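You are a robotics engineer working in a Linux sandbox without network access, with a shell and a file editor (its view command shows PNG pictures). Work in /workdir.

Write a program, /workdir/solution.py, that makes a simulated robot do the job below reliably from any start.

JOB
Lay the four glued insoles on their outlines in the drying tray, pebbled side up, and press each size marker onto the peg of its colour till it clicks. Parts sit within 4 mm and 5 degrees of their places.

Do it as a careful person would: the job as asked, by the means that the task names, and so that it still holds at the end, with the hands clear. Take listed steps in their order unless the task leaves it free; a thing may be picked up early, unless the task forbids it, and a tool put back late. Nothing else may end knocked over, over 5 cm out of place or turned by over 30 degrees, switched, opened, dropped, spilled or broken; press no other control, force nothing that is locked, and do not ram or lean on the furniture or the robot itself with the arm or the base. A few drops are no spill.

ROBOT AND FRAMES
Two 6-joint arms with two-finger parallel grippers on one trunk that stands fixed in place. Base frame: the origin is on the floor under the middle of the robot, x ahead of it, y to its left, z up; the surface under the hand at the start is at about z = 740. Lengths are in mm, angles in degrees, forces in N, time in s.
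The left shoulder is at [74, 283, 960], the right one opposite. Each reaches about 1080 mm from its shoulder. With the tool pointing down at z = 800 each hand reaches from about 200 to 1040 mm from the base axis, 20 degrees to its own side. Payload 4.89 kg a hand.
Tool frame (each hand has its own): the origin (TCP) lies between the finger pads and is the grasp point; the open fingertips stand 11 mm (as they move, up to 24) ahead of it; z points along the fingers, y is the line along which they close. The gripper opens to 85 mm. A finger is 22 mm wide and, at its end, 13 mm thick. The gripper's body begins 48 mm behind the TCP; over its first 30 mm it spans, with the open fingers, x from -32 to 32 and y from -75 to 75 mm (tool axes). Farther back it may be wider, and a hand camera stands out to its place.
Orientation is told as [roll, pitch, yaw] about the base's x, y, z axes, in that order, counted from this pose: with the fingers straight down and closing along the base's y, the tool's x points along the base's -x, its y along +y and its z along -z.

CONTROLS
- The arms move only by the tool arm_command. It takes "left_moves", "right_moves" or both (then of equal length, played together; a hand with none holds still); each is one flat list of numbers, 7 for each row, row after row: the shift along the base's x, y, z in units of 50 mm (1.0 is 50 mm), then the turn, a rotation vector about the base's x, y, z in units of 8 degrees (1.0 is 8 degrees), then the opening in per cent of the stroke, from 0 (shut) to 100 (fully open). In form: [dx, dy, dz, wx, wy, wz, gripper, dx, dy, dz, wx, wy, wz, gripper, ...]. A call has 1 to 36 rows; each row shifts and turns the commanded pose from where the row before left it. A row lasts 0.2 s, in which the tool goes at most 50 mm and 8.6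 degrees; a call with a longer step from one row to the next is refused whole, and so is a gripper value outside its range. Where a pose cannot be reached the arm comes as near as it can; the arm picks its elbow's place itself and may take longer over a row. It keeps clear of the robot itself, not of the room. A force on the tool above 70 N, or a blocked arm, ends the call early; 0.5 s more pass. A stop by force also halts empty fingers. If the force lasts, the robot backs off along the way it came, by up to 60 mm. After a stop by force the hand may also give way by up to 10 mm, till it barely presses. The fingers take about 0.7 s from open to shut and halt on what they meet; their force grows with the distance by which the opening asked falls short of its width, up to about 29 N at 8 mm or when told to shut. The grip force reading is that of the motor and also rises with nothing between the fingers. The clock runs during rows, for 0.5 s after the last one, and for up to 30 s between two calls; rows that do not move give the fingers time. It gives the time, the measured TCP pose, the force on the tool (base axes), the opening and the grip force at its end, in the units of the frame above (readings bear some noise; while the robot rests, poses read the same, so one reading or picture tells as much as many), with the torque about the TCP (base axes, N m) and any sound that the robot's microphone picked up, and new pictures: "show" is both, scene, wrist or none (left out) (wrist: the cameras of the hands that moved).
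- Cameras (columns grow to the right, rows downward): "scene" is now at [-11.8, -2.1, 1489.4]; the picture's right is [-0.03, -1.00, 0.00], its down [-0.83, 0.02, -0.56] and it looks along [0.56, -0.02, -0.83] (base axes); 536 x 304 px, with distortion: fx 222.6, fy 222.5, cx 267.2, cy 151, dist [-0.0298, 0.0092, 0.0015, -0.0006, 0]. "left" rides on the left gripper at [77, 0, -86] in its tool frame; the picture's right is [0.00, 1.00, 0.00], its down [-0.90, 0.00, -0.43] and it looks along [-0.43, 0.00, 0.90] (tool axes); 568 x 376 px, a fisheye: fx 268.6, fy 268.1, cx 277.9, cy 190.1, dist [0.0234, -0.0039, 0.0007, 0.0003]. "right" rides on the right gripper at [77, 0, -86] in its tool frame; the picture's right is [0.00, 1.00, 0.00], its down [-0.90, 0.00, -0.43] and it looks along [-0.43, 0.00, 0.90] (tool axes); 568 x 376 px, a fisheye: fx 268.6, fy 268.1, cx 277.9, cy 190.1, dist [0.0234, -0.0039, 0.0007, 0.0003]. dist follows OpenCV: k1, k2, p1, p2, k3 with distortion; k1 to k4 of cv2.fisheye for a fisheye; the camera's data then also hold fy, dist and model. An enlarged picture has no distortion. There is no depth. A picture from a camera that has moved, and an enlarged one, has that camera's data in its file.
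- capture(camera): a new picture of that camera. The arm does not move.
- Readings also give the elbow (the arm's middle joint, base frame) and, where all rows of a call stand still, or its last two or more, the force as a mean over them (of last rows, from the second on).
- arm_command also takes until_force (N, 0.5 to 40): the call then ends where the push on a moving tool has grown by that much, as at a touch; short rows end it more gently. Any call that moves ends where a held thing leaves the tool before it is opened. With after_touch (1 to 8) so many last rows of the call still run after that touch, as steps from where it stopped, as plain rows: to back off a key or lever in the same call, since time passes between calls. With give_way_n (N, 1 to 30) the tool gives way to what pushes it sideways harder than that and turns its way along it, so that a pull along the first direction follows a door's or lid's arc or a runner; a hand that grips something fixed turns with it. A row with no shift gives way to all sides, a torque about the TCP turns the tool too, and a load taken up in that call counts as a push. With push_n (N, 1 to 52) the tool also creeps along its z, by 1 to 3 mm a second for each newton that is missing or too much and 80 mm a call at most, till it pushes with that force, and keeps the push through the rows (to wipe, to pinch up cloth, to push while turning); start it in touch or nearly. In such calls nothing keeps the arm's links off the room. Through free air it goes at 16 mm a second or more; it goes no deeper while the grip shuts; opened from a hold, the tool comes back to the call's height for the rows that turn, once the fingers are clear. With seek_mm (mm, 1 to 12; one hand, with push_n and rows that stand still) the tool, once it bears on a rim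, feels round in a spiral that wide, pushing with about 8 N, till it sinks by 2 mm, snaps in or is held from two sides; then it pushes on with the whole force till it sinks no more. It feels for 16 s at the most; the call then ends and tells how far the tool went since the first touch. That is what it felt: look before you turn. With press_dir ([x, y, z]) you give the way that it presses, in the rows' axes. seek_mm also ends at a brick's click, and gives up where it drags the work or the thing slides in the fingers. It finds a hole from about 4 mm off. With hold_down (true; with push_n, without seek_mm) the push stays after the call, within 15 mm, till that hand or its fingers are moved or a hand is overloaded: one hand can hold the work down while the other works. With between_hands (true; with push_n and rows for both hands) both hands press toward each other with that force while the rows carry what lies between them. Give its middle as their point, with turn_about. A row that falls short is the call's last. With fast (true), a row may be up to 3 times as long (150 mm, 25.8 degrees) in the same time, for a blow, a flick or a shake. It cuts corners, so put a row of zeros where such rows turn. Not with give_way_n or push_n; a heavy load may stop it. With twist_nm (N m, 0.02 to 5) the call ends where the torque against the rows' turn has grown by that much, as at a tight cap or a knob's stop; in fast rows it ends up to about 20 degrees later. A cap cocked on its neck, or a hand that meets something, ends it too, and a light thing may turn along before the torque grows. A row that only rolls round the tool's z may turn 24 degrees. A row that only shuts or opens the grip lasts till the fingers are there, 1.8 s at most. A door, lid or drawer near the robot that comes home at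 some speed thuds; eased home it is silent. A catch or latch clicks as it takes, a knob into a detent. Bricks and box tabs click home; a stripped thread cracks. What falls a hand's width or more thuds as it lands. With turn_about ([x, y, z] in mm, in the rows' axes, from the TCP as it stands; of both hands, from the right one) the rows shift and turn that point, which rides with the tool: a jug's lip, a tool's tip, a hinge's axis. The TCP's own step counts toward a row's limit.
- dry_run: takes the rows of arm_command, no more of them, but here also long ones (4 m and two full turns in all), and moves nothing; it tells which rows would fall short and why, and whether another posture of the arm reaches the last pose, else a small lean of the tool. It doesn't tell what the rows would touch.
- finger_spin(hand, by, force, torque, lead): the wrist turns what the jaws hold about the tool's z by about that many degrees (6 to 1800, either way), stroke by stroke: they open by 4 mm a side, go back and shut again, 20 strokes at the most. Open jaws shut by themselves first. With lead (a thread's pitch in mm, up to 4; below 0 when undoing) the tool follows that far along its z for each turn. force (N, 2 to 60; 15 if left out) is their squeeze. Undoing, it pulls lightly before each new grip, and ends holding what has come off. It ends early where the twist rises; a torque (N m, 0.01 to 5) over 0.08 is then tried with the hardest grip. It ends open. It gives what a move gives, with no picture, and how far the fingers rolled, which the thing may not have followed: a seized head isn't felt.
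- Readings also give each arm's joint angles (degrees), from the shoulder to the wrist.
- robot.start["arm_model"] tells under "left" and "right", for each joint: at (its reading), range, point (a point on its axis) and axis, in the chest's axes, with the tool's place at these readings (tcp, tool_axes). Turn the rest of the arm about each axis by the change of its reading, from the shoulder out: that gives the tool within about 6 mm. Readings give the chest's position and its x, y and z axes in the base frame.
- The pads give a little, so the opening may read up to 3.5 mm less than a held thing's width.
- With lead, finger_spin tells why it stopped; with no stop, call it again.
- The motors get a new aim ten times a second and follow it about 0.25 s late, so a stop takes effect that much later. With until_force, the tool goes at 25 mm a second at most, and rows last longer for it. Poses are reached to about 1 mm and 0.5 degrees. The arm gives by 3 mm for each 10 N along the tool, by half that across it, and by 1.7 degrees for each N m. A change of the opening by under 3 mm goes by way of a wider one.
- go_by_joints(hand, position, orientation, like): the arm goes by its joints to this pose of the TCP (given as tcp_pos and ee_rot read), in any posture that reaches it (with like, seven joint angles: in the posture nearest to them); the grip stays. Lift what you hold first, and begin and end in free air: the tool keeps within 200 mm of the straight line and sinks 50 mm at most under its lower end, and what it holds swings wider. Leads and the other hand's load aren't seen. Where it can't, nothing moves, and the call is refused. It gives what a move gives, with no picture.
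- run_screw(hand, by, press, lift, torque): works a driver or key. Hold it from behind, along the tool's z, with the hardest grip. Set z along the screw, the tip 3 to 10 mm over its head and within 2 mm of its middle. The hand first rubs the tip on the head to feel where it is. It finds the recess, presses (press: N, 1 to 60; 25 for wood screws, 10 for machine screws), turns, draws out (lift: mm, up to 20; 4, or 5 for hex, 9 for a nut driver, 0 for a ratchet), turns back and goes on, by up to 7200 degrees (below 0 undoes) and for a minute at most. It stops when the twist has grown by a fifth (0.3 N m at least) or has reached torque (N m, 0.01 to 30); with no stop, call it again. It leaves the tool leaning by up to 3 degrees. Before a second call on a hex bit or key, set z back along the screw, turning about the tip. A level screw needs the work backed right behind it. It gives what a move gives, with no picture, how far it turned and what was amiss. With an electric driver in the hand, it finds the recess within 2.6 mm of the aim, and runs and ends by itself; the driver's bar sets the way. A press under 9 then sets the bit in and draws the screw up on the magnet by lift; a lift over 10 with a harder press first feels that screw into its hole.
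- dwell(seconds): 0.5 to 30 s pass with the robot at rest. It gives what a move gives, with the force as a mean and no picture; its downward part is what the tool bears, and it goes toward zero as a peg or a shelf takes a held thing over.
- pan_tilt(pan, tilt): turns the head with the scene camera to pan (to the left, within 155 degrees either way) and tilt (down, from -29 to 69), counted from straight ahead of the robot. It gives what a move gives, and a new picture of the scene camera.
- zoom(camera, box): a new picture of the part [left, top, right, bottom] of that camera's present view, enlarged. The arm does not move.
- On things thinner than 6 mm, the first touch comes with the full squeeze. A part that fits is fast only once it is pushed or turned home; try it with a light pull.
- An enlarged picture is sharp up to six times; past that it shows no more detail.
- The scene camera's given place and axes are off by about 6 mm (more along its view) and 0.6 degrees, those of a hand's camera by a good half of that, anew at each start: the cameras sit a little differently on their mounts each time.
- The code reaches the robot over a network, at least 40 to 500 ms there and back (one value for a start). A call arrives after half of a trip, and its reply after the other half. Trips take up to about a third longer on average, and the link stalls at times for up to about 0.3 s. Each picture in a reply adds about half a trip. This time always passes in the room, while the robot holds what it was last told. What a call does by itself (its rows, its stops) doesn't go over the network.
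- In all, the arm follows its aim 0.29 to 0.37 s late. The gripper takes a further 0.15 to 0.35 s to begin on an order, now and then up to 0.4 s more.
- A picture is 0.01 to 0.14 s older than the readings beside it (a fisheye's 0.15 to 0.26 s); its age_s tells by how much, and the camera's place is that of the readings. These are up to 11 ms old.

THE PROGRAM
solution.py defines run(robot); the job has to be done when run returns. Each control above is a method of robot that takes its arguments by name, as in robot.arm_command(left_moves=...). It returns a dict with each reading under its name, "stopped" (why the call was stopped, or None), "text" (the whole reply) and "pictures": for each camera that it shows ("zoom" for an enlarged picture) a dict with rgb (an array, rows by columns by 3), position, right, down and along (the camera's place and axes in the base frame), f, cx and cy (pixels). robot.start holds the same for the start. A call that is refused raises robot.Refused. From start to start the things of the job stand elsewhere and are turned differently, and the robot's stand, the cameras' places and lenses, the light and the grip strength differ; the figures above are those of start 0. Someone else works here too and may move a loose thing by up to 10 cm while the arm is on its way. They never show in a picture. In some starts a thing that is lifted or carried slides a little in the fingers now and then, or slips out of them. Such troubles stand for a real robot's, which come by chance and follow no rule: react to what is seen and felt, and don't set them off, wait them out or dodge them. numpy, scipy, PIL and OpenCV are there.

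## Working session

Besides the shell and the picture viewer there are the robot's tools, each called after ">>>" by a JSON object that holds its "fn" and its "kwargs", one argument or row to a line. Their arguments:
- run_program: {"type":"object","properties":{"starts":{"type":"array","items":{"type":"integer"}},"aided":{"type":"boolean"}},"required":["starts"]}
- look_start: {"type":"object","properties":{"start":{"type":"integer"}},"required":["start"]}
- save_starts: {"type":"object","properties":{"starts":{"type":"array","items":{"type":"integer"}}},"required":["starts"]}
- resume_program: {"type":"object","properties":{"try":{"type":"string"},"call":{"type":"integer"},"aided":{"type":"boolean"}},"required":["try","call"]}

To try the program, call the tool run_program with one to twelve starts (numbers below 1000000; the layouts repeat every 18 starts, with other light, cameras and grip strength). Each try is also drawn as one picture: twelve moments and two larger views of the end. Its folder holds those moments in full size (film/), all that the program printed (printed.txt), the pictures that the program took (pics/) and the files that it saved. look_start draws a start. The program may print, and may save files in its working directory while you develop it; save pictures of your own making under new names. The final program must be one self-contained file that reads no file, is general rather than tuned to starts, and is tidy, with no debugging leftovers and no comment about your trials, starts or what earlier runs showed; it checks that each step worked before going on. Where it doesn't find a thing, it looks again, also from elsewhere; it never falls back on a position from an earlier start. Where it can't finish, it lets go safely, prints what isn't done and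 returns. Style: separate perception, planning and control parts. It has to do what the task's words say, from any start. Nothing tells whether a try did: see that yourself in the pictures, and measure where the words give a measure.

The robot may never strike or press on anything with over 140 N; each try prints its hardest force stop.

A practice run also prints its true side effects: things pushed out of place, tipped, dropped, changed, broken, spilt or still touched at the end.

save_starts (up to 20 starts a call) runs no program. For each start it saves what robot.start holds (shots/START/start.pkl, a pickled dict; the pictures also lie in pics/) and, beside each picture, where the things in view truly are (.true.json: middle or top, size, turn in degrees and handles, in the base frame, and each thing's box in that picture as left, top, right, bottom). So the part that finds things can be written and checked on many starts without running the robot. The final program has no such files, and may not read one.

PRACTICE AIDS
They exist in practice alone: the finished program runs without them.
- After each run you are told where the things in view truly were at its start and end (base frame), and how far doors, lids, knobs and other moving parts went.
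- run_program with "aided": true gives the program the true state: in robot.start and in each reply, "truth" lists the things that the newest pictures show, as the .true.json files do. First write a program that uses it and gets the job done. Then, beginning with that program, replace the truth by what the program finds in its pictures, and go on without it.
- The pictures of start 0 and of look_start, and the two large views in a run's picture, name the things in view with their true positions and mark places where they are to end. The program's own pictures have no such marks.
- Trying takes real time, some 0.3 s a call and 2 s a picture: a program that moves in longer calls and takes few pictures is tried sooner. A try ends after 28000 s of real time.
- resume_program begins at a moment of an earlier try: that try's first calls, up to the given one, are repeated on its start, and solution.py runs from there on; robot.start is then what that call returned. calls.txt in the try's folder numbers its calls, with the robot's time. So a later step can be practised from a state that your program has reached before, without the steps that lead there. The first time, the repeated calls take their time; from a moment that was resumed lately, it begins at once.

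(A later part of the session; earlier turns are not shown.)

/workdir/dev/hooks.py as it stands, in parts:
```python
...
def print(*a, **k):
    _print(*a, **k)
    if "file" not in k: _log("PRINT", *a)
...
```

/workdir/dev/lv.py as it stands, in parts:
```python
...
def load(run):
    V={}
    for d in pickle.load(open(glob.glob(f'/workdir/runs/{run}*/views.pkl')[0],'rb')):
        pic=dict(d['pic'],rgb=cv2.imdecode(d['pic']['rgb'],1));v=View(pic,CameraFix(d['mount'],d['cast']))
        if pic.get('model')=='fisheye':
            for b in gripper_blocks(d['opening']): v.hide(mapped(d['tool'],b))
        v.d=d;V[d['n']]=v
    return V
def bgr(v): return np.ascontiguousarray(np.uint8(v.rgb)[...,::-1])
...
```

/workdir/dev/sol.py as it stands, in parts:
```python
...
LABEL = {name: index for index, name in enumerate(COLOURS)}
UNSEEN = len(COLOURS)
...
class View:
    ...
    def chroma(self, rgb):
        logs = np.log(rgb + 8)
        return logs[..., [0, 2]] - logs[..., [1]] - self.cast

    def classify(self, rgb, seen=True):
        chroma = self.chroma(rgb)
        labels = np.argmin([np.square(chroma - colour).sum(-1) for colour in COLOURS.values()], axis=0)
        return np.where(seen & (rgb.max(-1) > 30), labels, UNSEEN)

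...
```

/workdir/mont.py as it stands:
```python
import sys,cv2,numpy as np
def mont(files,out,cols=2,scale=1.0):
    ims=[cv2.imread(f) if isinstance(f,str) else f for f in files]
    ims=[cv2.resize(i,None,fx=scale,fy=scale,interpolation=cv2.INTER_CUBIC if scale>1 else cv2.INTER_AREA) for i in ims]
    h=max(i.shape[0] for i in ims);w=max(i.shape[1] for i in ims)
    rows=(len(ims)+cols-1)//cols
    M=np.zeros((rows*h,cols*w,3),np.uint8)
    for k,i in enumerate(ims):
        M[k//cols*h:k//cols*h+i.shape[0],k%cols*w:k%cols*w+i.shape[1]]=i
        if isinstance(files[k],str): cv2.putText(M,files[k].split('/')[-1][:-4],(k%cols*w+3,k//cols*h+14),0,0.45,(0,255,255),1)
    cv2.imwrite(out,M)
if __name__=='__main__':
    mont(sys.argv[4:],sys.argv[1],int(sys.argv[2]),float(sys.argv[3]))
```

>>> {"fn": "run_program", "kwargs": {
  "starts": [4,12,52,53,55,57,61,63],
  "aided": true
}}

```text
start 4: the program ran to its end; ended at 791 s after 357 calls; force stops 0; side effects: none; picture: runs/017_start4/film.png
truly, at the start (base frame, mm): drying tray middle [412.0, -258.0, 753.0], turned -90.0 degrees; small left insole middle [427.0, 234.0, 764.0], turned -92.0 degrees; small right insole middle [435.0, 30.0, 764.0], turned -91.0 degrees; large left insole middle [431.0, 132.0, 764.0], turned -88.0 degrees; large right insole middle [431.0, 340.0, 764.0], turned -89.0 degrees; size marker middle [237.0, 139.0, 751.0], turned -90.0 degrees; size marker middle [272.0, 35.0, 759.0], turned 127.0 degrees; insole board middle [415.0, 185.0, 750.0], turned -90.0 degrees; drying tray leaflet middle [755.0, -79.0, 873.0], turned -94.0 degrees; green buffing cloth middle [565.0, -632.0, 762.0]
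truly, at the end (base frame, mm): drying tray middle [412.0, -258.0, 753.0], turned -90.0 degrees; small left insole middle [409.0, -109.0, 757.0], turned -91.0 degrees; small right insole middle [409.0, -200.0, 757.0], turned -90.0 degrees; large left insole middle [425.0, -303.0, 757.0], turned -90.0 degrees; large right insole middle [425.0, -405.0, 757.0], turned -90.0 degrees; size marker middle [287.0, -154.0, 763.0], turned 51.0 degrees; size marker middle [286.0, -353.0, 763.0], turned 127.0 degrees; sample label middle [583.0, 555.0, 815.0], turned -90.0 degrees; yellow duster middle [401.0, -624.0, 754.0]; green-banded insole pair middle [388.0, 570.0, 749.0], turned 178.0 degrees; orange-banded insole pair middle [482.0, 570.0, 749.0], turned -178.0 degrees; green buffing cloth middle [565.0, -632.0, 762.0]; sample box right inner wall middle [389.0, 753.0, 741.0], turned to 0.0 degrees (shut 90.0, open 0.0); yellow-banded insole pair middle [294.0, 570.0, 749.0], turned -177.0 degrees; label feeder middle [621.0, 555.0, 777.0], turned -90.0 degrees; sample box right back ear middle [481.0, 847.0, 741.0], turned to 0.0 degrees (shut 90.0, open 0.0)
truly, parts that move: sample box right inner wall turns from 90 (shut) to 0 (open) degrees: 0 at the start, 0 to 0 on the way, 0 at the end; sample box right back ear turns from 90 (shut) to 0 (open) degrees: 0 at the start, 0 to 0 on the way, 0 at the end; sample box right lid wing turns from 90 (shut) to 0 (open) degrees: 0 at the start, 0 to 0 on the way, 0 at the end; sample box right outer wall turns from 90 (shut) to 0 (open) degrees: -0 at the start, -0 to -0 on the way, -0 at the end; sample box right wall top turns from 90 (shut) to 0 (open) degrees: 0 at the start, 0 to 0 on the way, 0 at the end
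large right insole: a move was cut short: stopped in row 12 (right hand): the held thing left the tool; the commanded pose is now the measured one
yellow marker: a move was cut short: stopped in row 8 (right hand): the held thing left the tool; the commanded pose is now the measured one
All insoles and markers are in their places.
calls 357 real 827 sim 790.9 {'arm_command': [194, 453.0], 'pan_tilt': [3, 6.4], 'zoom': [31, 61.9], 'dry_run': [69, 56.3], 'capture': [60, 123.6]} cpu 103

start 12: the program ran to its end; ended at 459 s after 245 calls; force stops 0; side effects: none; picture: runs/017_start12/film.png
truly, at the start (base frame, mm): drying tray middle [595.0, -246.0, 753.0], turned -90.0 degrees; small left insole middle [577.0, 234.0, 764.0], turned -92.0 degrees; small right insole middle [585.0, 30.0, 764.0], turned -91.0 degrees; large left insole middle [581.0, 132.0, 764.0], turned -88.0 degrees; large right insole middle [581.0, 340.0, 764.0], turned -89.0 degrees; size marker middle [401.0, 144.0, 751.0], turned 134.0 degrees; size marker middle [428.0, 38.0, 759.0], turned -167.0 degrees; insole board middle [565.0, 185.0, 750.0], turned -90.0 degrees; sample label middle [733.0, 555.0, 815.0], turned -90.0 degrees; green-banded insole pair middle [538.0, 570.0, 749.0], turned 178.0 degrees; orange-banded insole pair middle [632.0, 569.0, 749.0], turned -178.0 degrees; yellow-banded insole pair middle [444.0, 569.0, 749.0], turned -177.0 degrees; label feeder middle [771.0, 554.0, 777.0], turned -90.0 degrees; drying tray leaflet middle [907.0, -24.0, 873.0], turned -97.0 degrees
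truly, at the end (base frame, mm): drying tray middle [595.0, -246.0, 753.0], turned -90.0 degrees; small left insole middle [592.0, -97.0, 757.0], turned -90.0 degrees; small right insole middle [592.0, -187.0, 757.0], turned -90.0 degrees; large left insole middle [608.0, -292.0, 757.0], turned -90.0 degrees; large right insole middle [609.0, -392.0, 757.0], turned -90.0 degrees; size marker middle [470.0, -141.0, 763.0], turned 136.0 degrees; size marker middle [470.0, -341.0, 763.0], turned 178.0 degrees; yellow-banded insole pair middle [444.0, 569.0, 749.0], turned -177.0 degrees; yellow duster middle [550.0, -624.0, 754.0]; green-banded insole pair middle [538.0, 570.0, 749.0], turned 178.0 degrees; sample box right inner wall middle [540.0, 753.0, 741.0], turned to 0.0 degrees (shut 90.0, open 0.0); sample box right wall top middle [540.0, 792.0, 741.0], turned to 0.0 degrees (shut 90.0, open 0.0); orange-banded insole pair middle [632.0, 569.0, 749.0], turned -178.0 degrees; sample box right front ear middle [448.0, 847.0, 741.0], turned to -0.0 degrees (shut 90.0, open 0.0); sample box right outer wall middle [540.0, 832.0, 741.0], turned to -0.0 degrees (shut 90.0, open 0.0); sample label middle [733.0, 555.0, 815.0], turned -90.0 degrees
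truly, parts that move: sample box right inner wall turns from 90 (shut) to 0 (open) degrees: 0 at the start, 0 to 0 on the way, 0 at the end; sample box right wall top turns from 90 (shut) to 0 (open) degrees: 0 at the start, 0 to 0 on the way, 0 at the end; sample box right front ear turns from 90 (shut) to 0 (open) degrees: -0 at the start, -0 to -0 on the way, -0 at the end; sample box right outer wall turns from 90 (shut) to 0 (open) degrees: -0 at the start, -0 to -0 on the way, -0 at the end
All insoles and markers are in their places.
calls 245 real 566 sim 459.2 {'arm_command': [128, 292.8], 'pan_tilt': [1, 3.4], 'zoom': [16, 33.8], 'dry_run': [48, 37.9], 'capture': [52, 108.9]} cpu 69

start 52: the program ran to its end; ended at 534 s after 260 calls; force stops 0; side effects: none; picture: runs/017_start52/film.png
truly, at the start (base frame, mm): drying tray middle [436.0, -352.0, 753.0], turned -87.0 degrees; small left insole middle [427.0, 134.0, 764.0], turned -92.0 degrees; small right insole middle [435.0, -70.0, 764.0], turned -91.0 degrees; large left insole middle [431.0, 32.0, 764.0], turned -88.0 degrees; large right insole middle [431.0, 240.0, 764.0], turned -89.0 degrees; size marker middle [241.0, -73.0, 751.0], turned -157.0 degrees; size marker middle [260.0, 123.0, 755.0], turned 90.0 degrees; drying tray leaflet middle [771.0, -161.0, 873.0], turned -90.0 degrees; insole board middle [415.0, 85.0, 750.0], turned -90.0 degrees; green buffing cloth middle [565.0, -732.0, 762.0]; sample label middle [583.0, 455.0, 815.0], turned -90.0 degrees; label feeder middle [621.0, 454.0, 777.0], turned -90.0 degrees
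truly, at the end (base frame, mm): drying tray middle [435.0, -352.0, 753.0], turned -87.0 degrees; small left insole middle [426.0, -204.0, 757.0], turned -88.0 degrees; small right insole middle [430.0, -293.0, 757.0], turned -87.0 degrees; large left insole middle [451.0, -397.0, 757.0], turned -87.0 degrees; large right insole middle [456.0, -497.0, 757.0], turned -87.0 degrees; size marker middle [306.0, -254.0, 763.0], turned -153.0 degrees; size marker middle [315.0, -453.0, 763.0], turned 83.0 degrees; sample box right inner wall middle [390.0, 653.0, 741.0], turned to 0.0 degrees (shut 90.0, open 0.0); yellow duster middle [400.0, -724.0, 754.0]; sample box right wall top middle [390.0, 692.0, 741.0], turned to 0.0 degrees (shut 90.0, open 0.0); sample box right outer wall middle [390.0, 732.0, 741.0], turned to -0.0 degrees (shut 90.0, open 0.0); sample label middle [583.0, 455.0, 815.0], turned -90.0 degrees; sample box right back ear middle [481.0, 747.0, 741.0], turned to 0.0 degrees (shut 90.0, open 0.0); green buffing cloth middle [565.0, -732.0, 762.0]; green-banded insole pair middle [388.0, 470.0, 749.0], turned 178.0 degrees; orange-banded insole pair middle [482.0, 469.0, 749.0], turned -178.0 degrees
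truly, parts that move: sample box right inner wall turns from 90 (shut) to 0 (open) degrees: 0 at the start, 0 to 0 on the way, 0 at the end; sample box right wall top turns from 90 (shut) to 0 (open) degrees: 0 at the start, 0 to 0 on the way, 0 at the end; sample box right outer wall turns from 90 (shut) to 0 (open) degrees: -0 at the start, -0 to -0 on the way, -0 at the end; sample box right back ear turns from 90 (shut) to 0 (open) degrees: 0 at the start, 0 to 0 on the way, 0 at the end; sample box right front ear turns from 90 (shut) to 0 (open) degrees: -0 at the start, -0 to -0 on the way, -0 at the end; sample box right lid wing turns from 90 (shut) to 0 (open) degrees: 0 at the start, 0 to 0 on the way, 0 at the end
All insoles and markers are in their places.
calls 260 real 632 sim 534.0 {'arm_command': [136, 340.3], 'pan_tilt': [1, 4.6], 'zoom': [19, 42.1], 'dry_run': [52, 42.8], 'capture': [52, 113.0]} cpu 71

start 53: the program ran to its end; ended at 440 s after 240 calls; force stops 0; side effects: none; picture: runs/017_start53/film.png
truly, at the start (base frame, mm): drying tray middle [454.0, -252.0, 753.0], turned -87.0 degrees; small left insole middle [477.0, 234.0, 764.0], turned -92.0 degrees; small right insole middle [485.0, 30.0, 764.0], turned -91.0 degrees; large left insole middle [481.0, 132.0, 764.0], turned -88.0 degrees; large right insole middle [481.0, 340.0, 764.0], turned -89.0 degrees; size marker middle [297.0, 148.0, 751.0], turned 142.0 degrees; size marker middle [289.0, 206.0, 751.0], turned 39.0 degrees; drying tray leaflet middle [800.0, -36.0, 873.0], turned -96.0 degrees; insole board middle [465.0, 185.0, 750.0], turned -90.0 degrees; sample label middle [633.0, 555.0, 815.0], turned -90.0 degrees; label feeder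 middle [671.0, 554.0, 777.0], turned -90.0 degrees; orange-banded insole pair middle [532.0, 569.0, 749.0], turned -178.0 degrees; green-banded insole pair middle [438.0, 570.0, 749.0], turned 178.0 degrees; yellow-banded insole pair middle [344.0, 569.0, 749.0], turned -177.0 degrees
truly, at the end (base frame, mm): drying tray middle [454.0, -252.0, 753.0], turned -88.0 degrees; small left insole middle [446.0, -103.0, 757.0], turned -87.0 degrees; small right insole middle [449.0, -193.0, 757.0], turned -89.0 degrees; large left insole middle [469.0, -296.0, 757.0], turned -88.0 degrees; large right insole middle [473.0, -397.0, 757.0], turned -87.0 degrees; size marker middle [325.0, -154.0, 763.0], turned 145.0 degrees; size marker middle [333.0, -353.0, 763.0], turned 41.0 degrees; yellow duster middle [450.0, -624.0, 754.0]; green-banded insole pair middle [438.0, 570.0, 749.0], turned 178.0 degrees; yellow-banded insole pair middle [344.0, 569.0, 749.0], turned -177.0 degrees; sample label middle [633.0, 555.0, 815.0], turned -90.0 degrees; orange-banded insole pair middle [532.0, 569.0, 749.0], turned -178.0 degrees; sample box right inner wall middle [440.0, 753.0, 741.0], turned to 0.0 degrees (shut 90.0, open 0.0); green buffing cloth middle [615.0, -632.0, 762.0]; sample box right wall top middle [440.0, 792.0, 741.0], turned to 0.0 degrees (shut 90.0, open 0.0); sample box right outer wall middle [440.0, 832.0, 741.0], turned to -0.0 degrees (shut 90.0, open 0.0)
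truly, parts that move: sample box right inner wall turns from 90 (shut) to 0 (open) degrees: 0 at the start, 0 to 0 on the way, 0 at the end; sample box right wall top turns from 90 (shut) to 0 (open) degrees: 0 at the start, 0 to 0 on the way, 0 at the end; sample box right outer wall turns from 90 (shut) to 0 (open) degrees: -0 at the start, -0 to -0 on the way, -0 at the end; sample box right front ear turns from 90 (shut) to 0 (open) degrees: -0 at the start, -0 to -0 on the way, -0 at the end
All insoles and markers are in their places.
calls 240 real 540 sim 440.1 {'arm_command': [121, 272.7], 'pan_tilt': [1, 2.0], 'zoom': [16, 35.0], 'dry_run': [49, 32.5], 'capture': [53, 102.2]} cpu 72

start 55: the program ran to its end; ended at 578 s after 292 calls; force stops 0; side effects: none; picture: runs/017_start55/film.png
truly, at the start (base frame, mm): drying tray middle [574.0, -305.0, 753.0], turned -90.0 degrees; small left insole middle [577.0, 184.0, 764.0], turned -92.0 degrees; small right insole middle [585.0, -20.0, 764.0], turned -91.0 degrees; large left insole middle [581.0, 82.0, 764.0], turned -88.0 degrees; large right insole middle [581.0, 290.0, 764.0], turned -89.0 degrees; size marker middle [408.0, -69.0, 755.0], turned -167.0 degrees; size marker middle [402.0, 146.0, 752.0], turned -91.0 degrees; insole board middle [565.0, 135.0, 750.0], turned -90.0 degrees; sample label middle [733.0, 505.0, 815.0], turned -90.0 degrees; orange-banded insole pair middle [632.0, 519.0, 749.0], turned -178.0 degrees; green-banded insole pair middle [538.0, 520.0, 749.0], turned 178.0 degrees; label feeder middle [771.0, 504.0, 777.0], turned -90.0 degrees; yellow-banded insole pair middle [444.0, 519.0, 749.0], turned -177.0 degrees; drying tray leaflet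 middle [878.0, -59.0, 873.0], turned -101.0 degrees
truly, at the end (base frame, mm): drying tray middle [574.0, -305.0, 753.0], turned -90.0 degrees; small left insole middle [571.0, -157.0, 757.0], turned -90.0 degrees; small right insole middle [571.0, -246.0, 757.0], turned -90.0 degrees; large left insole middle [588.0, -350.0, 757.0], turned -90.0 degrees; large right insole middle [588.0, -449.0, 757.0], turned -90.0 degrees; size marker middle [449.0, -201.0, 763.0], turned -168.0 degrees; size marker middle [449.0, -401.0, 763.0], turned -140.0 degrees; yellow-banded insole pair middle [444.0, 519.0, 749.0], turned -177.0 degrees; yellow duster middle [550.0, -674.0, 754.0]; sample box right inner wall middle [540.0, 703.0, 741.0], turned to 0.0 degrees (shut 90.0, open 0.0); green-banded insole pair middle [538.0, 520.0, 749.0], turned 178.0 degrees; sample box right wall top middle [540.0, 742.0, 741.0], turned to 0.0 degrees (shut 90.0, open 0.0); sample box right front ear middle [448.0, 797.0, 741.0], turned to -0.0 degrees (shut 90.0, open 0.0); sample box right outer wall middle [540.0, 782.0, 741.0], turned to -0.0 degrees (shut 90.0, open 0.0); orange-banded insole pair middle [632.0, 519.0, 749.0], turned -178.0 degrees; sample box right back ear middle [631.0, 797.0, 741.0], turned to 0.0 degrees (shut 90.0, open 0.0)
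truly, parts that move: sample box right inner wall turns from 90 (shut) to 0 (open) degrees: 0 at the start, 0 to 0 on the way, 0 at the end; sample box right wall top turns from 90 (shut) to 0 (open) degrees: 0 at the start, 0 to 0 on the way, 0 at the end; sample box right front ear turns from 90 (shut) to 0 (open) degrees: -0 at the start, -0 to -0 on the way, -0 at the end; sample box right outer wall turns from 90 (shut) to 0 (open) degrees: -0 at the start, -0 to -0 on the way, -0 at the end; sample box right back ear turns from 90 (shut) to 0 (open) degrees: 0 at the start, 0 to 0 on the way, 0 at the end
All insoles and markers are in their places.
calls 292 real 633 sim 577.5 {'arm_command': [156, 353.4], 'pan_tilt': [1, 2.0], 'zoom': [24, 46.1], 'dry_run': [58, 39.7], 'capture': [53, 100.9]} cpu 74

start 57: the program ran to its end; ended at 516 s after 261 calls; force stops 0; side effects: none; picture: runs/017_start57/film.png
truly, at the start (base frame, mm): drying tray middle [469.0, -348.0, 753.0], turned -90.0 degrees; small left insole middle [477.0, 134.0, 764.0], turned -92.0 degrees; small right insole middle [485.0, -70.0, 764.0], turned -91.0 degrees; large left insole middle [481.0, 32.0, 764.0], turned -88.0 degrees; large right insole middle [481.0, 240.0, 764.0], turned -89.0 degrees; size marker middle [308.0, -28.0, 755.0], turned 138.0 degrees; size marker middle [328.0, 244.0, 759.0], turned -117.0 degrees; insole board middle [465.0, 85.0, 750.0], turned -90.0 degrees; drying tray leaflet middle [768.0, -90.0, 873.0], turned -90.0 degrees; green buffing cloth middle [615.0, -732.0, 762.0]; yellow duster middle [450.0, -724.0, 754.0]; sample label middle [633.0, 455.0, 815.0], turned -90.0 degrees
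truly, at the end (base frame, mm): drying tray middle [468.0, -348.0, 753.0], turned -90.0 degrees; small left insole middle [466.0, -200.0, 757.0], turned -90.0 degrees; small right insole middle [466.0, -289.0, 757.0], turned -90.0 degrees; large left insole middle [481.0, -394.0, 757.0], turned -90.0 degrees; large right insole middle [481.0, -495.0, 757.0], turned -90.0 degrees; size marker middle [344.0, -244.0, 763.0], turned 140.0 degrees; size marker middle [343.0, -443.0, 763.0], turned -116.0 degrees; sample box right inner wall middle [440.0, 653.0, 741.0], turned to 0.0 degrees (shut 90.0, open 0.0); yellow duster middle [450.0, -724.0, 754.0]; sample box right wall top middle [440.0, 692.0, 741.0], turned to 0.0 degrees (shut 90.0, open 0.0); sample box right outer wall middle [440.0, 732.0, 741.0], turned to -0.0 degrees (shut 90.0, open 0.0); sample box right front ear middle [348.0, 747.0, 741.0], turned to -0.0 degrees (shut 90.0, open 0.0); green-banded insole pair middle [438.0, 470.0, 749.0], turned 178.0 degrees; sample box right back ear middle [531.0, 747.0, 741.0], turned to 0.0 degrees (shut 90.0, open 0.0); yellow-banded insole pair middle [344.0, 469.0, 749.0], turned -177.0 degrees; sample label middle [633.0, 455.0, 815.0], turned -90.0 degrees
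truly, parts that move: sample box right inner wall turns from 90 (shut) to 0 (open) degrees: 0 at the start, 0 to 0 on the way, 0 at the end; sample box right wall top turns from 90 (shut) to 0 (open) degrees: 0 at the start, 0 to 0 on the way, 0 at the end; sample box right outer wall turns from 90 (shut) to 0 (open) degrees: -0 at the start, -0 to -0 on the way, -0 at the end; sample box right front ear turns from 90 (shut) to 0 (open) degrees: -0 at the start, -0 to -0 on the way, -0 at the end; sample box right back ear turns from 90 (shut) to 0 (open) degrees: 0 at the start, 0 to 0 on the way, 0 at the end
All insoles and markers are in their places.
calls 261 real 572 sim 515.6 {'arm_command': [137, 309.3], 'pan_tilt': [1, 1.9], 'zoom': [19, 37.8], 'dry_run': [52, 36.1], 'capture': [52, 97.0]} cpu 71

start 61: the program ran to its end; ended at 516 s after 280 calls; force stops 0; side effects: none; picture: runs/017_start61/film.png
truly, at the start (base frame, mm): drying tray middle [500.0, -253.0, 753.0], turned -88.0 degrees; small left insole middle [531.0, 234.0, 764.0], turned -91.0 degrees; small right insole middle [543.0, 30.0, 764.0], turned -90.0 degrees; large left insole middle [537.0, 132.0, 764.0], turned -87.0 degrees; large right insole middle [533.0, 340.0, 764.0], turned -88.0 degrees; size marker middle [344.0, 80.0, 751.0], turned -93.0 degrees; size marker middle [409.0, 20.0, 759.0], turned -166.0 degrees; insole board middle [520.0, 185.0, 750.0], turned -89.0 degrees; green buffing cloth middle [665.0, -632.0, 762.0]; drying tray leaflet middle [858.0, -73.0, 873.0], turned -84.0 degrees; yellow duster middle [501.0, -624.0, 754.0]
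truly, at the end (base frame, mm): drying tray middle [500.0, -253.0, 753.0], turned -88.0 degrees; small left insole middle [491.0, -105.0, 757.0], turned -88.0 degrees; small right insole middle [495.0, -195.0, 757.0], turned -88.0 degrees; large left insole middle [514.0, -296.0, 757.0], turned -88.0 degrees; large right insole middle [519.0, -397.0, 757.0], turned -88.0 degrees; size marker middle [371.0, -154.0, 763.0], turned -92.0 degrees; size marker middle [379.0, -353.0, 763.0], turned -165.0 degrees; yellow duster middle [501.0, -624.0, 754.0]; yellow-banded insole pair middle [394.0, 570.0, 749.0], turned -177.0 degrees; green-banded insole pair middle [488.0, 570.0, 749.0], turned 178.0 degrees; sample box right inner wall middle [489.0, 753.0, 741.0], turned to 0.0 degrees (shut 90.0, open 0.0); orange-banded insole pair middle [582.0, 570.0, 749.0], turned -178.0 degrees; sample label middle [683.0, 555.0, 815.0], turned -90.0 degrees; sample box right wall top middle [489.0, 792.0, 741.0], turned to 0.0 degrees (shut 90.0, open 0.0); green buffing cloth middle [665.0, -632.0, 762.0]; sample box right outer wall middle [489.0, 832.0, 741.0], turned to -0.0 degrees (shut 90.0, open 0.0)
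truly, parts that move: sample box right inner wall turns from 90 (shut) to 0 (open) degrees: 0 at the start, 0 to 0 on the way, 0 at the end; sample box right wall top turns from 90 (shut) to 0 (open) degrees: 0 at the start, 0 to 0 on the way, 0 at the end; sample box right outer wall turns from 90 (shut) to 0 (open) degrees: -0 at the start, -0 to -0 on the way, -0 at the end; sample box right front ear turns from 90 (shut) to 0 (open) degrees: -0 at the start, -0 to -0 on the way, -0 at the end
large left insole: a move was cut short: stopped in row 10 (right hand): the held thing left the tool; the commanded pose is now the measured one
large right insole: a move was cut short: stopped in row 18 (right hand): the held thing left the tool; the commanded pose is now the measured one
All insoles and markers are in their places.
calls 280 real 621 sim 515.9 {'arm_command': [146, 329.8], 'pan_tilt': [3, 8.2], 'zoom': [17, 38.4], 'dry_run': [55, 39.1], 'capture': [59, 111.2]} cpu 79

start 63: the program ran to its end; ended at 551 s after 298 calls; force stops 0; side effects: none; picture: runs/017_start63/film.png
truly, at the start (base frame, mm): drying tray middle [616.0, -346.0, 753.0], turned -90.0 degrees; small left insole middle [627.0, 134.0, 764.0], turned -92.0 degrees; small right insole middle [635.0, -70.0, 764.0], turned -91.0 degrees; large left insole middle [631.0, 32.0, 764.0], turned -88.0 degrees; large right insole middle [631.0, 240.0, 764.0], turned -89.0 degrees; size marker middle [446.0, 264.0, 751.0], turned -114.0 degrees; size marker middle [486.0, 130.0, 759.0], turned -38.0 degrees; insole board middle [615.0, 85.0, 750.0], turned -90.0 degrees; yellow duster middle [600.0, -724.0, 754.0]; green buffing cloth middle [765.0, -732.0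, 762.0]; sample label middle [783.0, 455.0, 815.0], turned -90.0 degrees; green-banded insole pair middle [588.0, 470.0, 749.0], turned 178.0 degrees; drying tray leaflet middle [921.0, -149.0, 873.0], turned -91.0 degrees; orange-banded insole pair middle [682.0, 469.0, 749.0], turned -178.0 degrees; yellow-banded insole pair middle [494.0, 469.0, 749.0], turned -177.0 degrees
truly, at the end (base frame, mm): drying tray middle [617.0, -347.0, 753.0], turned -90.0 degrees; small left insole middle [613.0, -199.0, 757.0], turned -90.0 degrees; small right insole middle [614.0, -289.0, 757.0], turned -90.0 degrees; large left insole middle [629.0, -393.0, 757.0], turned -90.0 degrees; large right insole middle [629.0, -493.0, 757.0], turned -90.0 degrees; size marker middle [492.0, -243.0, 763.0], turned -108.0 degrees; size marker middle [492.0, -443.0, 763.0], turned -13.0 degrees; sample box right front ear middle [498.0, 747.0, 741.0], turned to -0.0 degrees (shut 90.0, open 0.0); yellow-banded insole pair middle [494.0, 469.0, 749.0], turned -177.0 degrees; sample box right inner wall middle [590.0, 653.0, 741.0], turned to 0.0 degrees (shut 90.0, open 0.0); sample box right wall top middle [590.0, 692.0, 741.0], turned to 0.0 degrees (shut 90.0, open 0.0); yellow duster middle [600.0, -724.0, 754.0]; sample box right outer wall middle [590.0, 732.0, 741.0], turned to -0.0 degrees (shut 90.0, open 0.0); green-banded insole pair middle [588.0, 470.0, 749.0], turned 178.0 degrees; sample box front wall middle [497.0, 885.0, 741.0], turned to -0.0 degrees (shut 90.0, open 0.0); sample box right back ear middle [681.0, 747.0, 741.0], turned to 0.0 degrees (shut 90.0, open 0.0)
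truly, parts that move: sample box right front ear turns from 90 (shut) to 0 (open) degrees: -0 at the start, -0 to -0 on the way, -0 at the end; sample box right inner wall turns from 90 (shut) to 0 (open) degrees: 0 at the start, 0 to 0 on the way, 0 at the end; sample box right wall top turns from 90 (shut) to 0 (open) degrees: 0 at the start, 0 to 0 on the way, 0 at the end; sample box right outer wall turns from 90 (shut) to 0 (open) degrees: -0 at the start, -0 to -0 on the way, -0 at the end; sample box right back ear turns from 90 (shut) to 0 (open) degrees: 0 at the start, 0 to 0 on the way, 0 at the end; sample box front wall turns from 90 (shut) to 0 (open) degrees: -0 at the start, -0 to -0 on the way, -0 at the end
small right insole: a move was cut short: stopped in row 9 (right hand): the held thing left the tool; the commanded pose is now the measured one
red marker: a move was cut short: stopped in row 16 (right hand): the held thing left the tool; the commanded pose is now the measured one
All insoles and markers are in their places.
calls 298 real 677 sim 550.5 {'arm_command': [157, 365.9], 'pan_tilt': [3, 7.0], 'zoom': [22, 44.8], 'dry_run': [58, 40.3], 'capture': [58, 117.0]} cpu 82
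```

```bash
cd /workdir/runs; ls 017_start4; for d in 017_*; do echo $d $(grep -c "HEARD snap" $d/log.txt) snaps $(grep -c SEEK $d/log.txt) seeks $(grep -c "dry:" $d/log.txt) dry $(grep -c "tray .* None" $d/log.txt) notray $(grep -c "hook error" $d/log.txt) hookerr $(grep HEARD $d/log.txt | grep -v snap | cut -d' ' -f3- | tr '\n' ';'); done; grep -h "mounted" 017_*/log.txt | cut -c1-70 | awk '{print $4,$5,$6,$7,$8}' | sort | uniq | tail -12; grep -h " seated" 017_*/log.txt | grep True | awk '{print $4,$5,$6,$8,$9}' | tr -d '()t' | python3 -c "
import sys,numpy as np
a=np.array([[float(x) for x in l.split()] for l in sys.stdin]);print(len(a),np.abs(a).max(0),np.hypot(a[:,0],a[:,1]).max())"; grep -E "PLAN red|feel|HEARD|in fingers" 017_start4/log.txt | tail -6 | cut -c1-260
```

```text
calls.txt
film
film.png
log.txt
pics
printed.txt
solution.py
views.pkl
017_start12 2 snaps 1 seeks 0 dry 0 notray 0 hookerr
017_start4 2 snaps 0 seeks 0 dry 0 notray 0 hookerr
017_start52 2 snaps 0 seeks 0 dry 0 notray 0 hookerr
017_start53 2 snaps 0 seeks 0 dry 0 notray 0 hookerr
017_start55 2 snaps 0 seeks 0 dry 0 notray 0 hookerr
017_start57 2 snaps 0 seeks 0 dry 0 notray 0 hookerr
017_start61 2 snaps 0 seeks 0 dry 0 notray 0 hookerr
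017_start63 2 snaps 1 seeks 0 dry 0 notray 0 hookerr
True [0.3 0.5 0.6] (469.5
True [0.3 0.5 0.6] (469.8
True [0.3 0.5 0.6] (491.3
True [0.3 0.5 0.6] (491.4
True [0.3 0.6 0.6] (315.2
True [0.3 0.6 0.7] (333.5
True [0.4 0.6 0.7] (306.0
True [0.4 0.6 0.7] (315.0
True [0.4 0.6 0.7] (491.6
True [0.4 0.6 0.7] (491.7
True [0.4 0.8 1.1] (469.6
True [0.5 0.7 0.9] (491.7
64 [1.6 1.7 0.  1.2 0. ] 1.94164878389476
[296|679]   feel (280.2 35.4 777.1 | y0.0 l0.0,24.0) free at [-0.3  0.4  0.6] F [ 0.   0.8 -0.2] T [-3. -2.  0.]
[302|693]  in fingers 302 [0.4 0.5 0.5 0.6 0.5 0.5 0.5 2.  2.3 2.4 2.4 2.  1.6 0.5] (292.9 -249.0 792.6 | 0.0 t0.0) expected (292.9 -249.0 792.6 | 0.0 t0.0) true[293.0, -249.0, 793.0] y127.0 t0 z[782.0, 804.0]
[307|705]   feel (293.7 -353.1 776.9 | y-0.1 l0.0,24.1) stopped at [0.  0.  4.8] F [-0.5 -0.4  0. ] T [ 2. -1.  1.]
[308|707]   feel (293.7 -353.1 772.7 | y-0.0 l0.0,24.1) stopped at [ 0.7 -0.1  8.7] F [ 0.8 -0.1  1. ] T [0. 2. 0.]
[318|726] HEARD snap
[318|726]   feel (295.3 -350.5 783.8 | y-18.2 l-6.8,23.0) stopped at [ 0.3 -0.2 16.6] F [ 0.6 -0.1  2.3] T [ 4. -8.  0.]
```

View /workdir/runs/017_start4/film.png

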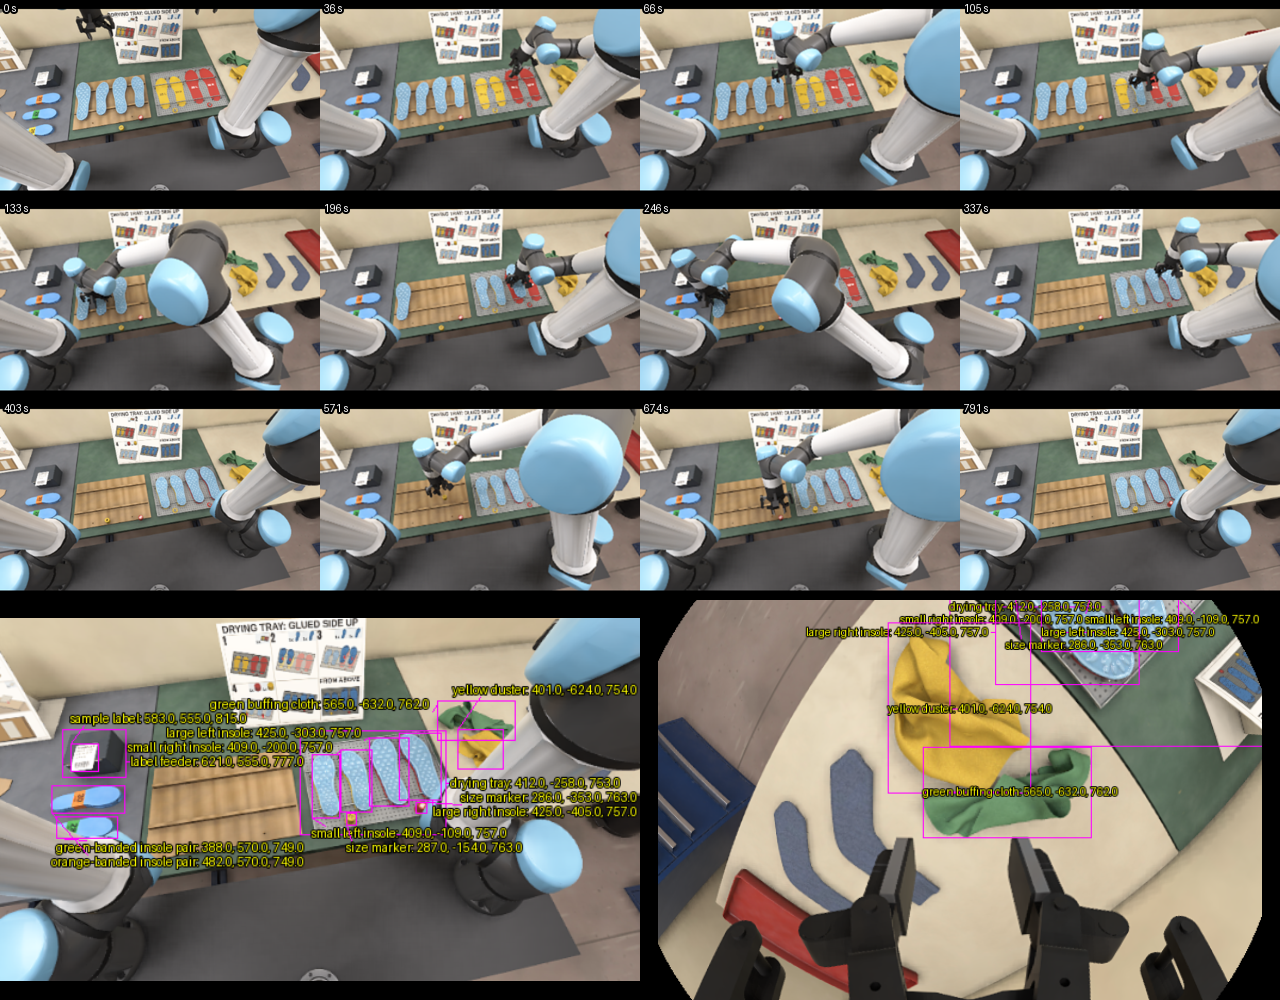

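```bash
cd /workdir/runs; for d in 017_start12 017_start63; do grep -B12 -A6 SEEK $d/log.txt | grep -v " tray " | cut -c1-330; echo; done; grep -h -A1 "HEARD snap" 017*/log.txt | grep feel | cut -c1-140
```

```text
[184|360]   grip 0 23.9 35.0
[185|363]   move right (427.5 38.1 811.2 | y-0.2 l0.2,-0.0) err [-0.2  0.2  0.1] [-0.  0. -0.]
[186|365]   move right (463.5 38.3 811.3 | y-0.2 l0.2,-0.0) err [-0.2 -0.5  0.3] [ 0.   0.1 -0. ]
[187|367]   move right (475.6 -15.5 811.3 | y-0.2 l0.2,-0.0) err [-0.7  0.5  0. ] [ 0.   0.1 -0. ]
[188|371]   move right (475.8 -237.5 811.3 | y-0.2 l0.2,-0.0) err [-0.3 -0.4 -0.2] [ 0.   0.1 -0. ]
[189|371]  in fingers 189 [ 3.7  5.   6.1  7.6  9.4 11.1  9.9  0.7  0.5  0.4  0.4  0.2  0.1  0.1] (477.8 -237.8 785.8 | -0.1 t22.7) expected (475.5 -237.8 793.9 | 0.0 t0.1) true[476.0, -238.0, 794.0] y-168.0 t0 z[783.0, 805.0]
[191|376]   move right (477.2 -341.1 810.0 | y-0.1 l0.3,22.8) err [-0.5 -0.   0.8] [ 0.1 -0.1 -0.2]
[193|380]   move right (477.2 -340.8 805.2 | y-0.1 l0.3,22.8) err [-0.6 -0.1  0.6] [ 0.1 -0.1 -0.1]
[194|382]   feel (477.2 -340.8 782.2 | y-0.1 l0.3,22.8) stopped at [ 0.2 -0.4 12.3] F [1.3 0.  0.7] T [-4. -4.  0.]
[195|385] STOP stopped in row 3 (right hand): it sank and bears again, or is held from two sides; the commanded pose is now the measured one
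[195|385] SEEK ['chest axes: [[1.0, 0.0, 0.0], [0.0, 1.0, 0.0], [0.0, 0.0, 1.0]]', 'head pan, tilt: [0.1, 52.7]', 'stopped in row 3 (right hand): it sank and bears again, or is held from two sides; the commanded pose is now the measured one']
[196|387]   feel (479.3 -341.0 775.3 | y-0.3 l0.3,23.1) stopped at [0.  0.  8.9] F [-0.6 -0.1  1.3] T [ 0.  0. -1.]
[197|388]   grip 32.0 32.1 0.0
[198|391]   move right (479.3 -341.0 840.0 | y-0.3 l0.3,23.1) err [ 0.3 -0.5 -0.7] [0. 0. 0.]
[200|394]   move right (469.6 -340.7 838.0 | y-7.8 l-0.0,-0.0) err [ 0.  -0.4 -0.2] [ 0.1 -0.   0.3]
[202|394]  mounted 202 True [0.4 0.8 1.1] (469.6 -341.0 763.0 | -90.0 t0.0) true[470.0, -341.0, 764.0] y178.0 t0 z[753.0, 775.0]

[170|323]   feel (445.4 264.6 768.4 | y0.0 l0.0,-0.0) free at [0.7 0.5 1.5] F [-0.1 -0.4  0.4] T [2. 1. 0.]
[171|325]   grip 0 23.5 23.8
[172|328]   move right (446.2 265.0 812.5 | y0.0 l0.0,-0.0) err [0.5 0.6 0.6] [0. 0. 0.]
[173|330]   move right (512.1 266.7 813.1 | y0.0 l0.0,-0.0) err [-0.3 -0.   0.9] [0. 0. 0.]
[174|337]   move right (498.0 -117.5 813.1 | y0.1 l0.0,-0.0) err [-0.6 -0.   0. ] [ 0.   0.  -0.1]
[175|337]  in fingers 175 [-2.2 -2.4 -2.6 -2.5 -2.4 -2.  -1.5  3.   3.   3.   3.   2.8  2.6  2.1] (499.9 -117.5 794.5 | 0.0 t3.5) expected (496.7 -117.5 794.6 | 0.0 t0.0) true[496.0, -117.0, 799.0] y-108.0 t12 z[785.0, 813.0]
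[177|342]   move right (490.7 -243.7 813.2 | y0.1 l-0.0,3.5) err [ 0.  -0.7 -0.1] [ 0.2  0.  -0.1]
[179|345]   move right (490.4 -243.3 799.8 | y0.1 l-0.0,3.5) err [-0.1 -0.2  0. ] [ 0.3  0.  -0.1]
[180|347]   feel (490.4 -243.3 776.8 | y0.1 l-0.0,3.5) stopped at [ 1.2 -0.3  9.4] F [1.9 0.1 0.4] T [ 0. -5.  2.]
[181|351] STOP stopped in row 3 (right hand): it sank and bears again, or is held from two sides; the commanded pose is now the measured one
[181|351] SEEK ['chest axes: [[1.0, 0.0, 0.0001], [0.0, 1.0, 0.0], [-0.0001, 0.0, 1.0]]', 'head pan, tilt: [-10.3, 52.1]', 'stopped in row 3 (right hand): it sank and bears again, or is held from two sides; the commanded pose is now the measured one']
[182|352]   feel (493.7 -243.5 767.3 | y0.0 l-0.1,4.4) stopped at [0.1 0.  9. ] F [0.4 0.  2.2] T [-3.  2.  2.]
[183|353]   grip 32.0 32.1 0.0
[184|357]   move right (493.8 -243.5 840.0 | y0.0 l-0.2,4.4) err [-0.2  0.  -0.1] [ 0.1 -0.2 -0. ]
[186|359]   move right (491.8 -243.3 838.0 | y5.6 l0.0,-0.0) err [-1.1  0.1 -0.6] [-0.1 -0.3 -0.3]
[188|359]  mounted 188 True [0.5 0.7 0.9] (491.7 -243.4 763.0 | -89.9 t0.0) true[492.0, -244.0, 764.0] y-108.0 t0 z[753.0, 775.0]

[158|313]   feel (470.1 -141.1 774.6 | y-0.0 l-0.1,0.1) stopped at [ 0.1 -0.5  6. ] F [-0.5 -0.3 -0.3] T [-4. -7. -1.]
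[206|404]   feel (469.6 -341.0 785.9 | y-7.8 l-0.0,-0.0) stopped at [ 0.5 -0.1 12.1] F [-0.4  0.   1.2] T [-3. -3.  2.]
[271|624]   feel (286.7 -153.6 774.9 | y-0.1 l0.1,-0.0) stopped at [-0.4  0.1  5.4] F [-1.2  1.  -1. ] T [ 2. -1.  4.]
[318|726]   feel (295.3 -350.5 783.8 | y-18.2 l-6.8,23.0) stopped at [ 0.3 -0.2 16.6] F [ 0.6 -0.1  2.3] T [ 4. -8.  0.]
[159|334]   feel (307.6 -254.0 772.7 | y2.6 l0.0,8.2) stopped at [-0.1 -0.2  8.3] F [-0.1 -0.3  0.2] T [-2. -2. -1.]
[221|471]   feel (321.7 -452.9 777.2 | y2.6 l-0.5,16.1) stopped at [-0.   0.1  5.1] F [0.  0.8 0.5] T [-3. -2. -2.]
[165|315]   feel (324.4 -153.6 775.1 | y2.3 l-0.0,0.1) stopped at [ 0.3 -0.1  6. ] F [ 0.4 -1.1 -1. ] T [-3. -4. -1.]
[201|386]   feel (339.2 -352.6 778.0 | y2.4 l-0.7,16.1) stopped at [ 0. -0.  5.] F [ 2.7  0.9 -1.6] T [ 2. -2.  4.]
[187|382]   feel (447.0 -200.6 775.1 | y0.5 l-0.2,0.1) stopped at [ 0.2 -0.9  5.5] F [ 0.3 -3.4 -1.6] T [ 4. -4.  3.]
[253|521]   feel (449.9 -401.2 772.7 | y0.6 l0.3,0.0) stopped at [0.4 0.3 7.9] F [ 0.8 -0.3 -0.2] T [ 1. -3.  2.]
[186|378]   feel (344.4 -243.8 775.2 | y-0.4 l-0.0,-0.1) stopped at [-0.4 -0.2  5.7] F [-2.9  1.3 -2.6] T [ 1. -1. -1.]
[222|456]   feel (350.0 -443.5 775.8 | y-0.1 l0.2,16.0) stopped at [0.2 0.5 5.1] F [ 1.4 -0.3 -3.3] T [-8. -2.  0.]
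[205|394]   feel (371.3 -152.9 772.1 | y2.0 l-0.1,-0.2) stopped at [ 0.  -0.9  7.9] F [ 0.2  0.2 -0.2] T [-3. -6.  3.]
[241|461]   feel (380.0 -352.8 774.2 | y2.0 l-0.5,8.1) stopped at [0.1 0.2 5.6] F [-0.2 -0.6 -2. ] T [ 3. -2.  0.]
[192|368]   feel (491.7 -243.4 785.9 | y5.6 l0.0,-0.0) stopped at [ 0.5  0.1 12. ] F [-1.9  0.   2.3] T [2. 4. 2.]
[259|498]   feel (492.2 -442.9 774.7 | y0.0 l0.1,0.0) stopped at [-0.7  0.2  5.4] F [ 1.   0.3 -1. ] T [4. 0. 0.]
```

```bash
cd /workdir/dev; grep -h "in fingers" ../runs/01[457]_*/log.txt | grep -v "t0\.[0-9]) exp" | cut -c1-260; cat > t_a.py <<'P'
from lv import *
ims=[]
for run,n,col in (('017_start12',189,'red'),('017_start63',175,'yellow'),('017_start4',302,'red')):
    v=load(run)[n]
    g=cv2.GaussianBlur(v.rgb,(0,0),1.2)
    lab=v.classify(g)
    a=np.uint8(np.clip(bgr(v)*1.6,0,255)); 
    m=a.copy(); m[lab==LABEL[col]]=(255,0,255); m[lab==UNSEEN]=(255,255,0)
    ims+= [a,m]
    for y in range(130,330,25): print(g[y,284].round(),v.chroma(g[y,284]),end='; ')
    print()
ims=[cv2.resize(i,(330,330)) for i in ims]
cv2.imwrite('/workdir/pics/a.png',np.vstack([np.hstack(ims[i::2]) for i in (0,1)]))
P
python3 t_a.py
```

```text
[307|564]  in fingers 307 [-20.5 -21.  -20.2 -17.9 -18.4 -18.  -16.4  13.7  15.4  16.3  16.1  14.8  12.8  10.2] (406.1 -198.3 804.9 | 0.0 t3.2) expected (396.2 -198.3 793.6 | 0.0 t0.3) true[382.0, -198.0, 830.0] y-108.0 t4 z[818.0, 841.0]
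[318|600]  in fingers 318 [-4.7 -3.6 -1.8  0.8 -0.3 -1.2 -1.5  0.3  0.5  0.6  0.3 -0.4 -1.3 -2.4] (393.3 -197.7 796.3 | 0.5 t2.7) expected (396.3 -197.6 793.3 | 0.5 t0.3) true[371.0, -198.0, 817.0] y-107.0 t2 z[805.0, 828.0]
[153|308]  in fingers 153 [ 0.7  0.7  0.8  1.   1.   1.1  1.2 -0.1 -0.3 -0.4 -0.5 -0.6 -0.7 -0.7] (307.0 -128.3 792.4 | 2.7 t1.5) expected (307.1 -128.3 793.6 | 2.7 t0.1) true[307.0, -128.0, 793.0] y-154.0 t0 z[782.0, 804.0]
[189|371]  in fingers 189 [ 3.7  5.   6.1  7.6  9.4 11.1  9.9  0.7  0.5  0.4  0.4  0.2  0.1  0.1] (477.8 -237.8 785.8 | -0.1 t22.7) expected (475.5 -237.8 793.9 | 0.0 t0.1) true[476.0, -238.0, 794.0] y-168.0 t0 z[783.0, 805.0]
[175|337]  in fingers 175 [-2.2 -2.4 -2.6 -2.5 -2.4 -2.  -1.5  3.   3.   3.   3.   2.8  2.6  2.1] (499.9 -117.5 794.5 | 0.0 t3.5) expected (496.7 -117.5 794.6 | 0.0 t0.0) true[496.0, -117.0, 799.0] y-108.0 t12 z[785.0, 813.0]
[74. 33. 26.] [ 0.66 -0.09]; [72. 32. 24.] [ 0.66 -0.1 ]; [73. 32. 24.] [ 0.67 -0.12]; [72. 30. 22.] [ 0.73 -0.1 ]; [76. 29. 21.] [ 0.81 -0.11]; [82. 30. 21.] [ 0.84 -0.15]; [65. 35. 25.] [ 0.51 -0.14]; [97. 87. 71.] [ 0.08 -0.07]; 
[132. 104.  72.] [ 0.21 -0.3 ]; [88. 74. 29.] [ 0.14 -0.76]; [87. 73. 27.] [ 0.14 -0.8 ]; [85. 71. 25.] [ 0.15 -0.84]; [133. 107.  40.] [ 0.2  -0.85]; [118.  93.  26.] [ 0.21 -1.07]; [108.  85.  21.] [ 0.21 -1.13]; [19. 18. 17.] [ 0.05 -0.  ]; 
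[128. 127. 122.] [ 0.01 -0.01]; [102.  71.  64.] [ 0.33 -0.07]; [156.  77.  72.] [ 0.65 -0.03]; [154.  80.  75.] [ 0.61 -0.03]; [219. 211. 204.] [0.04 0.  ]; [224. 222. 215.] [0.01 0.  ]; [130.  70.  66.] [ 0.57 -0.02]; [191. 182. 174.] [ 0.05 -0.01]; 
```

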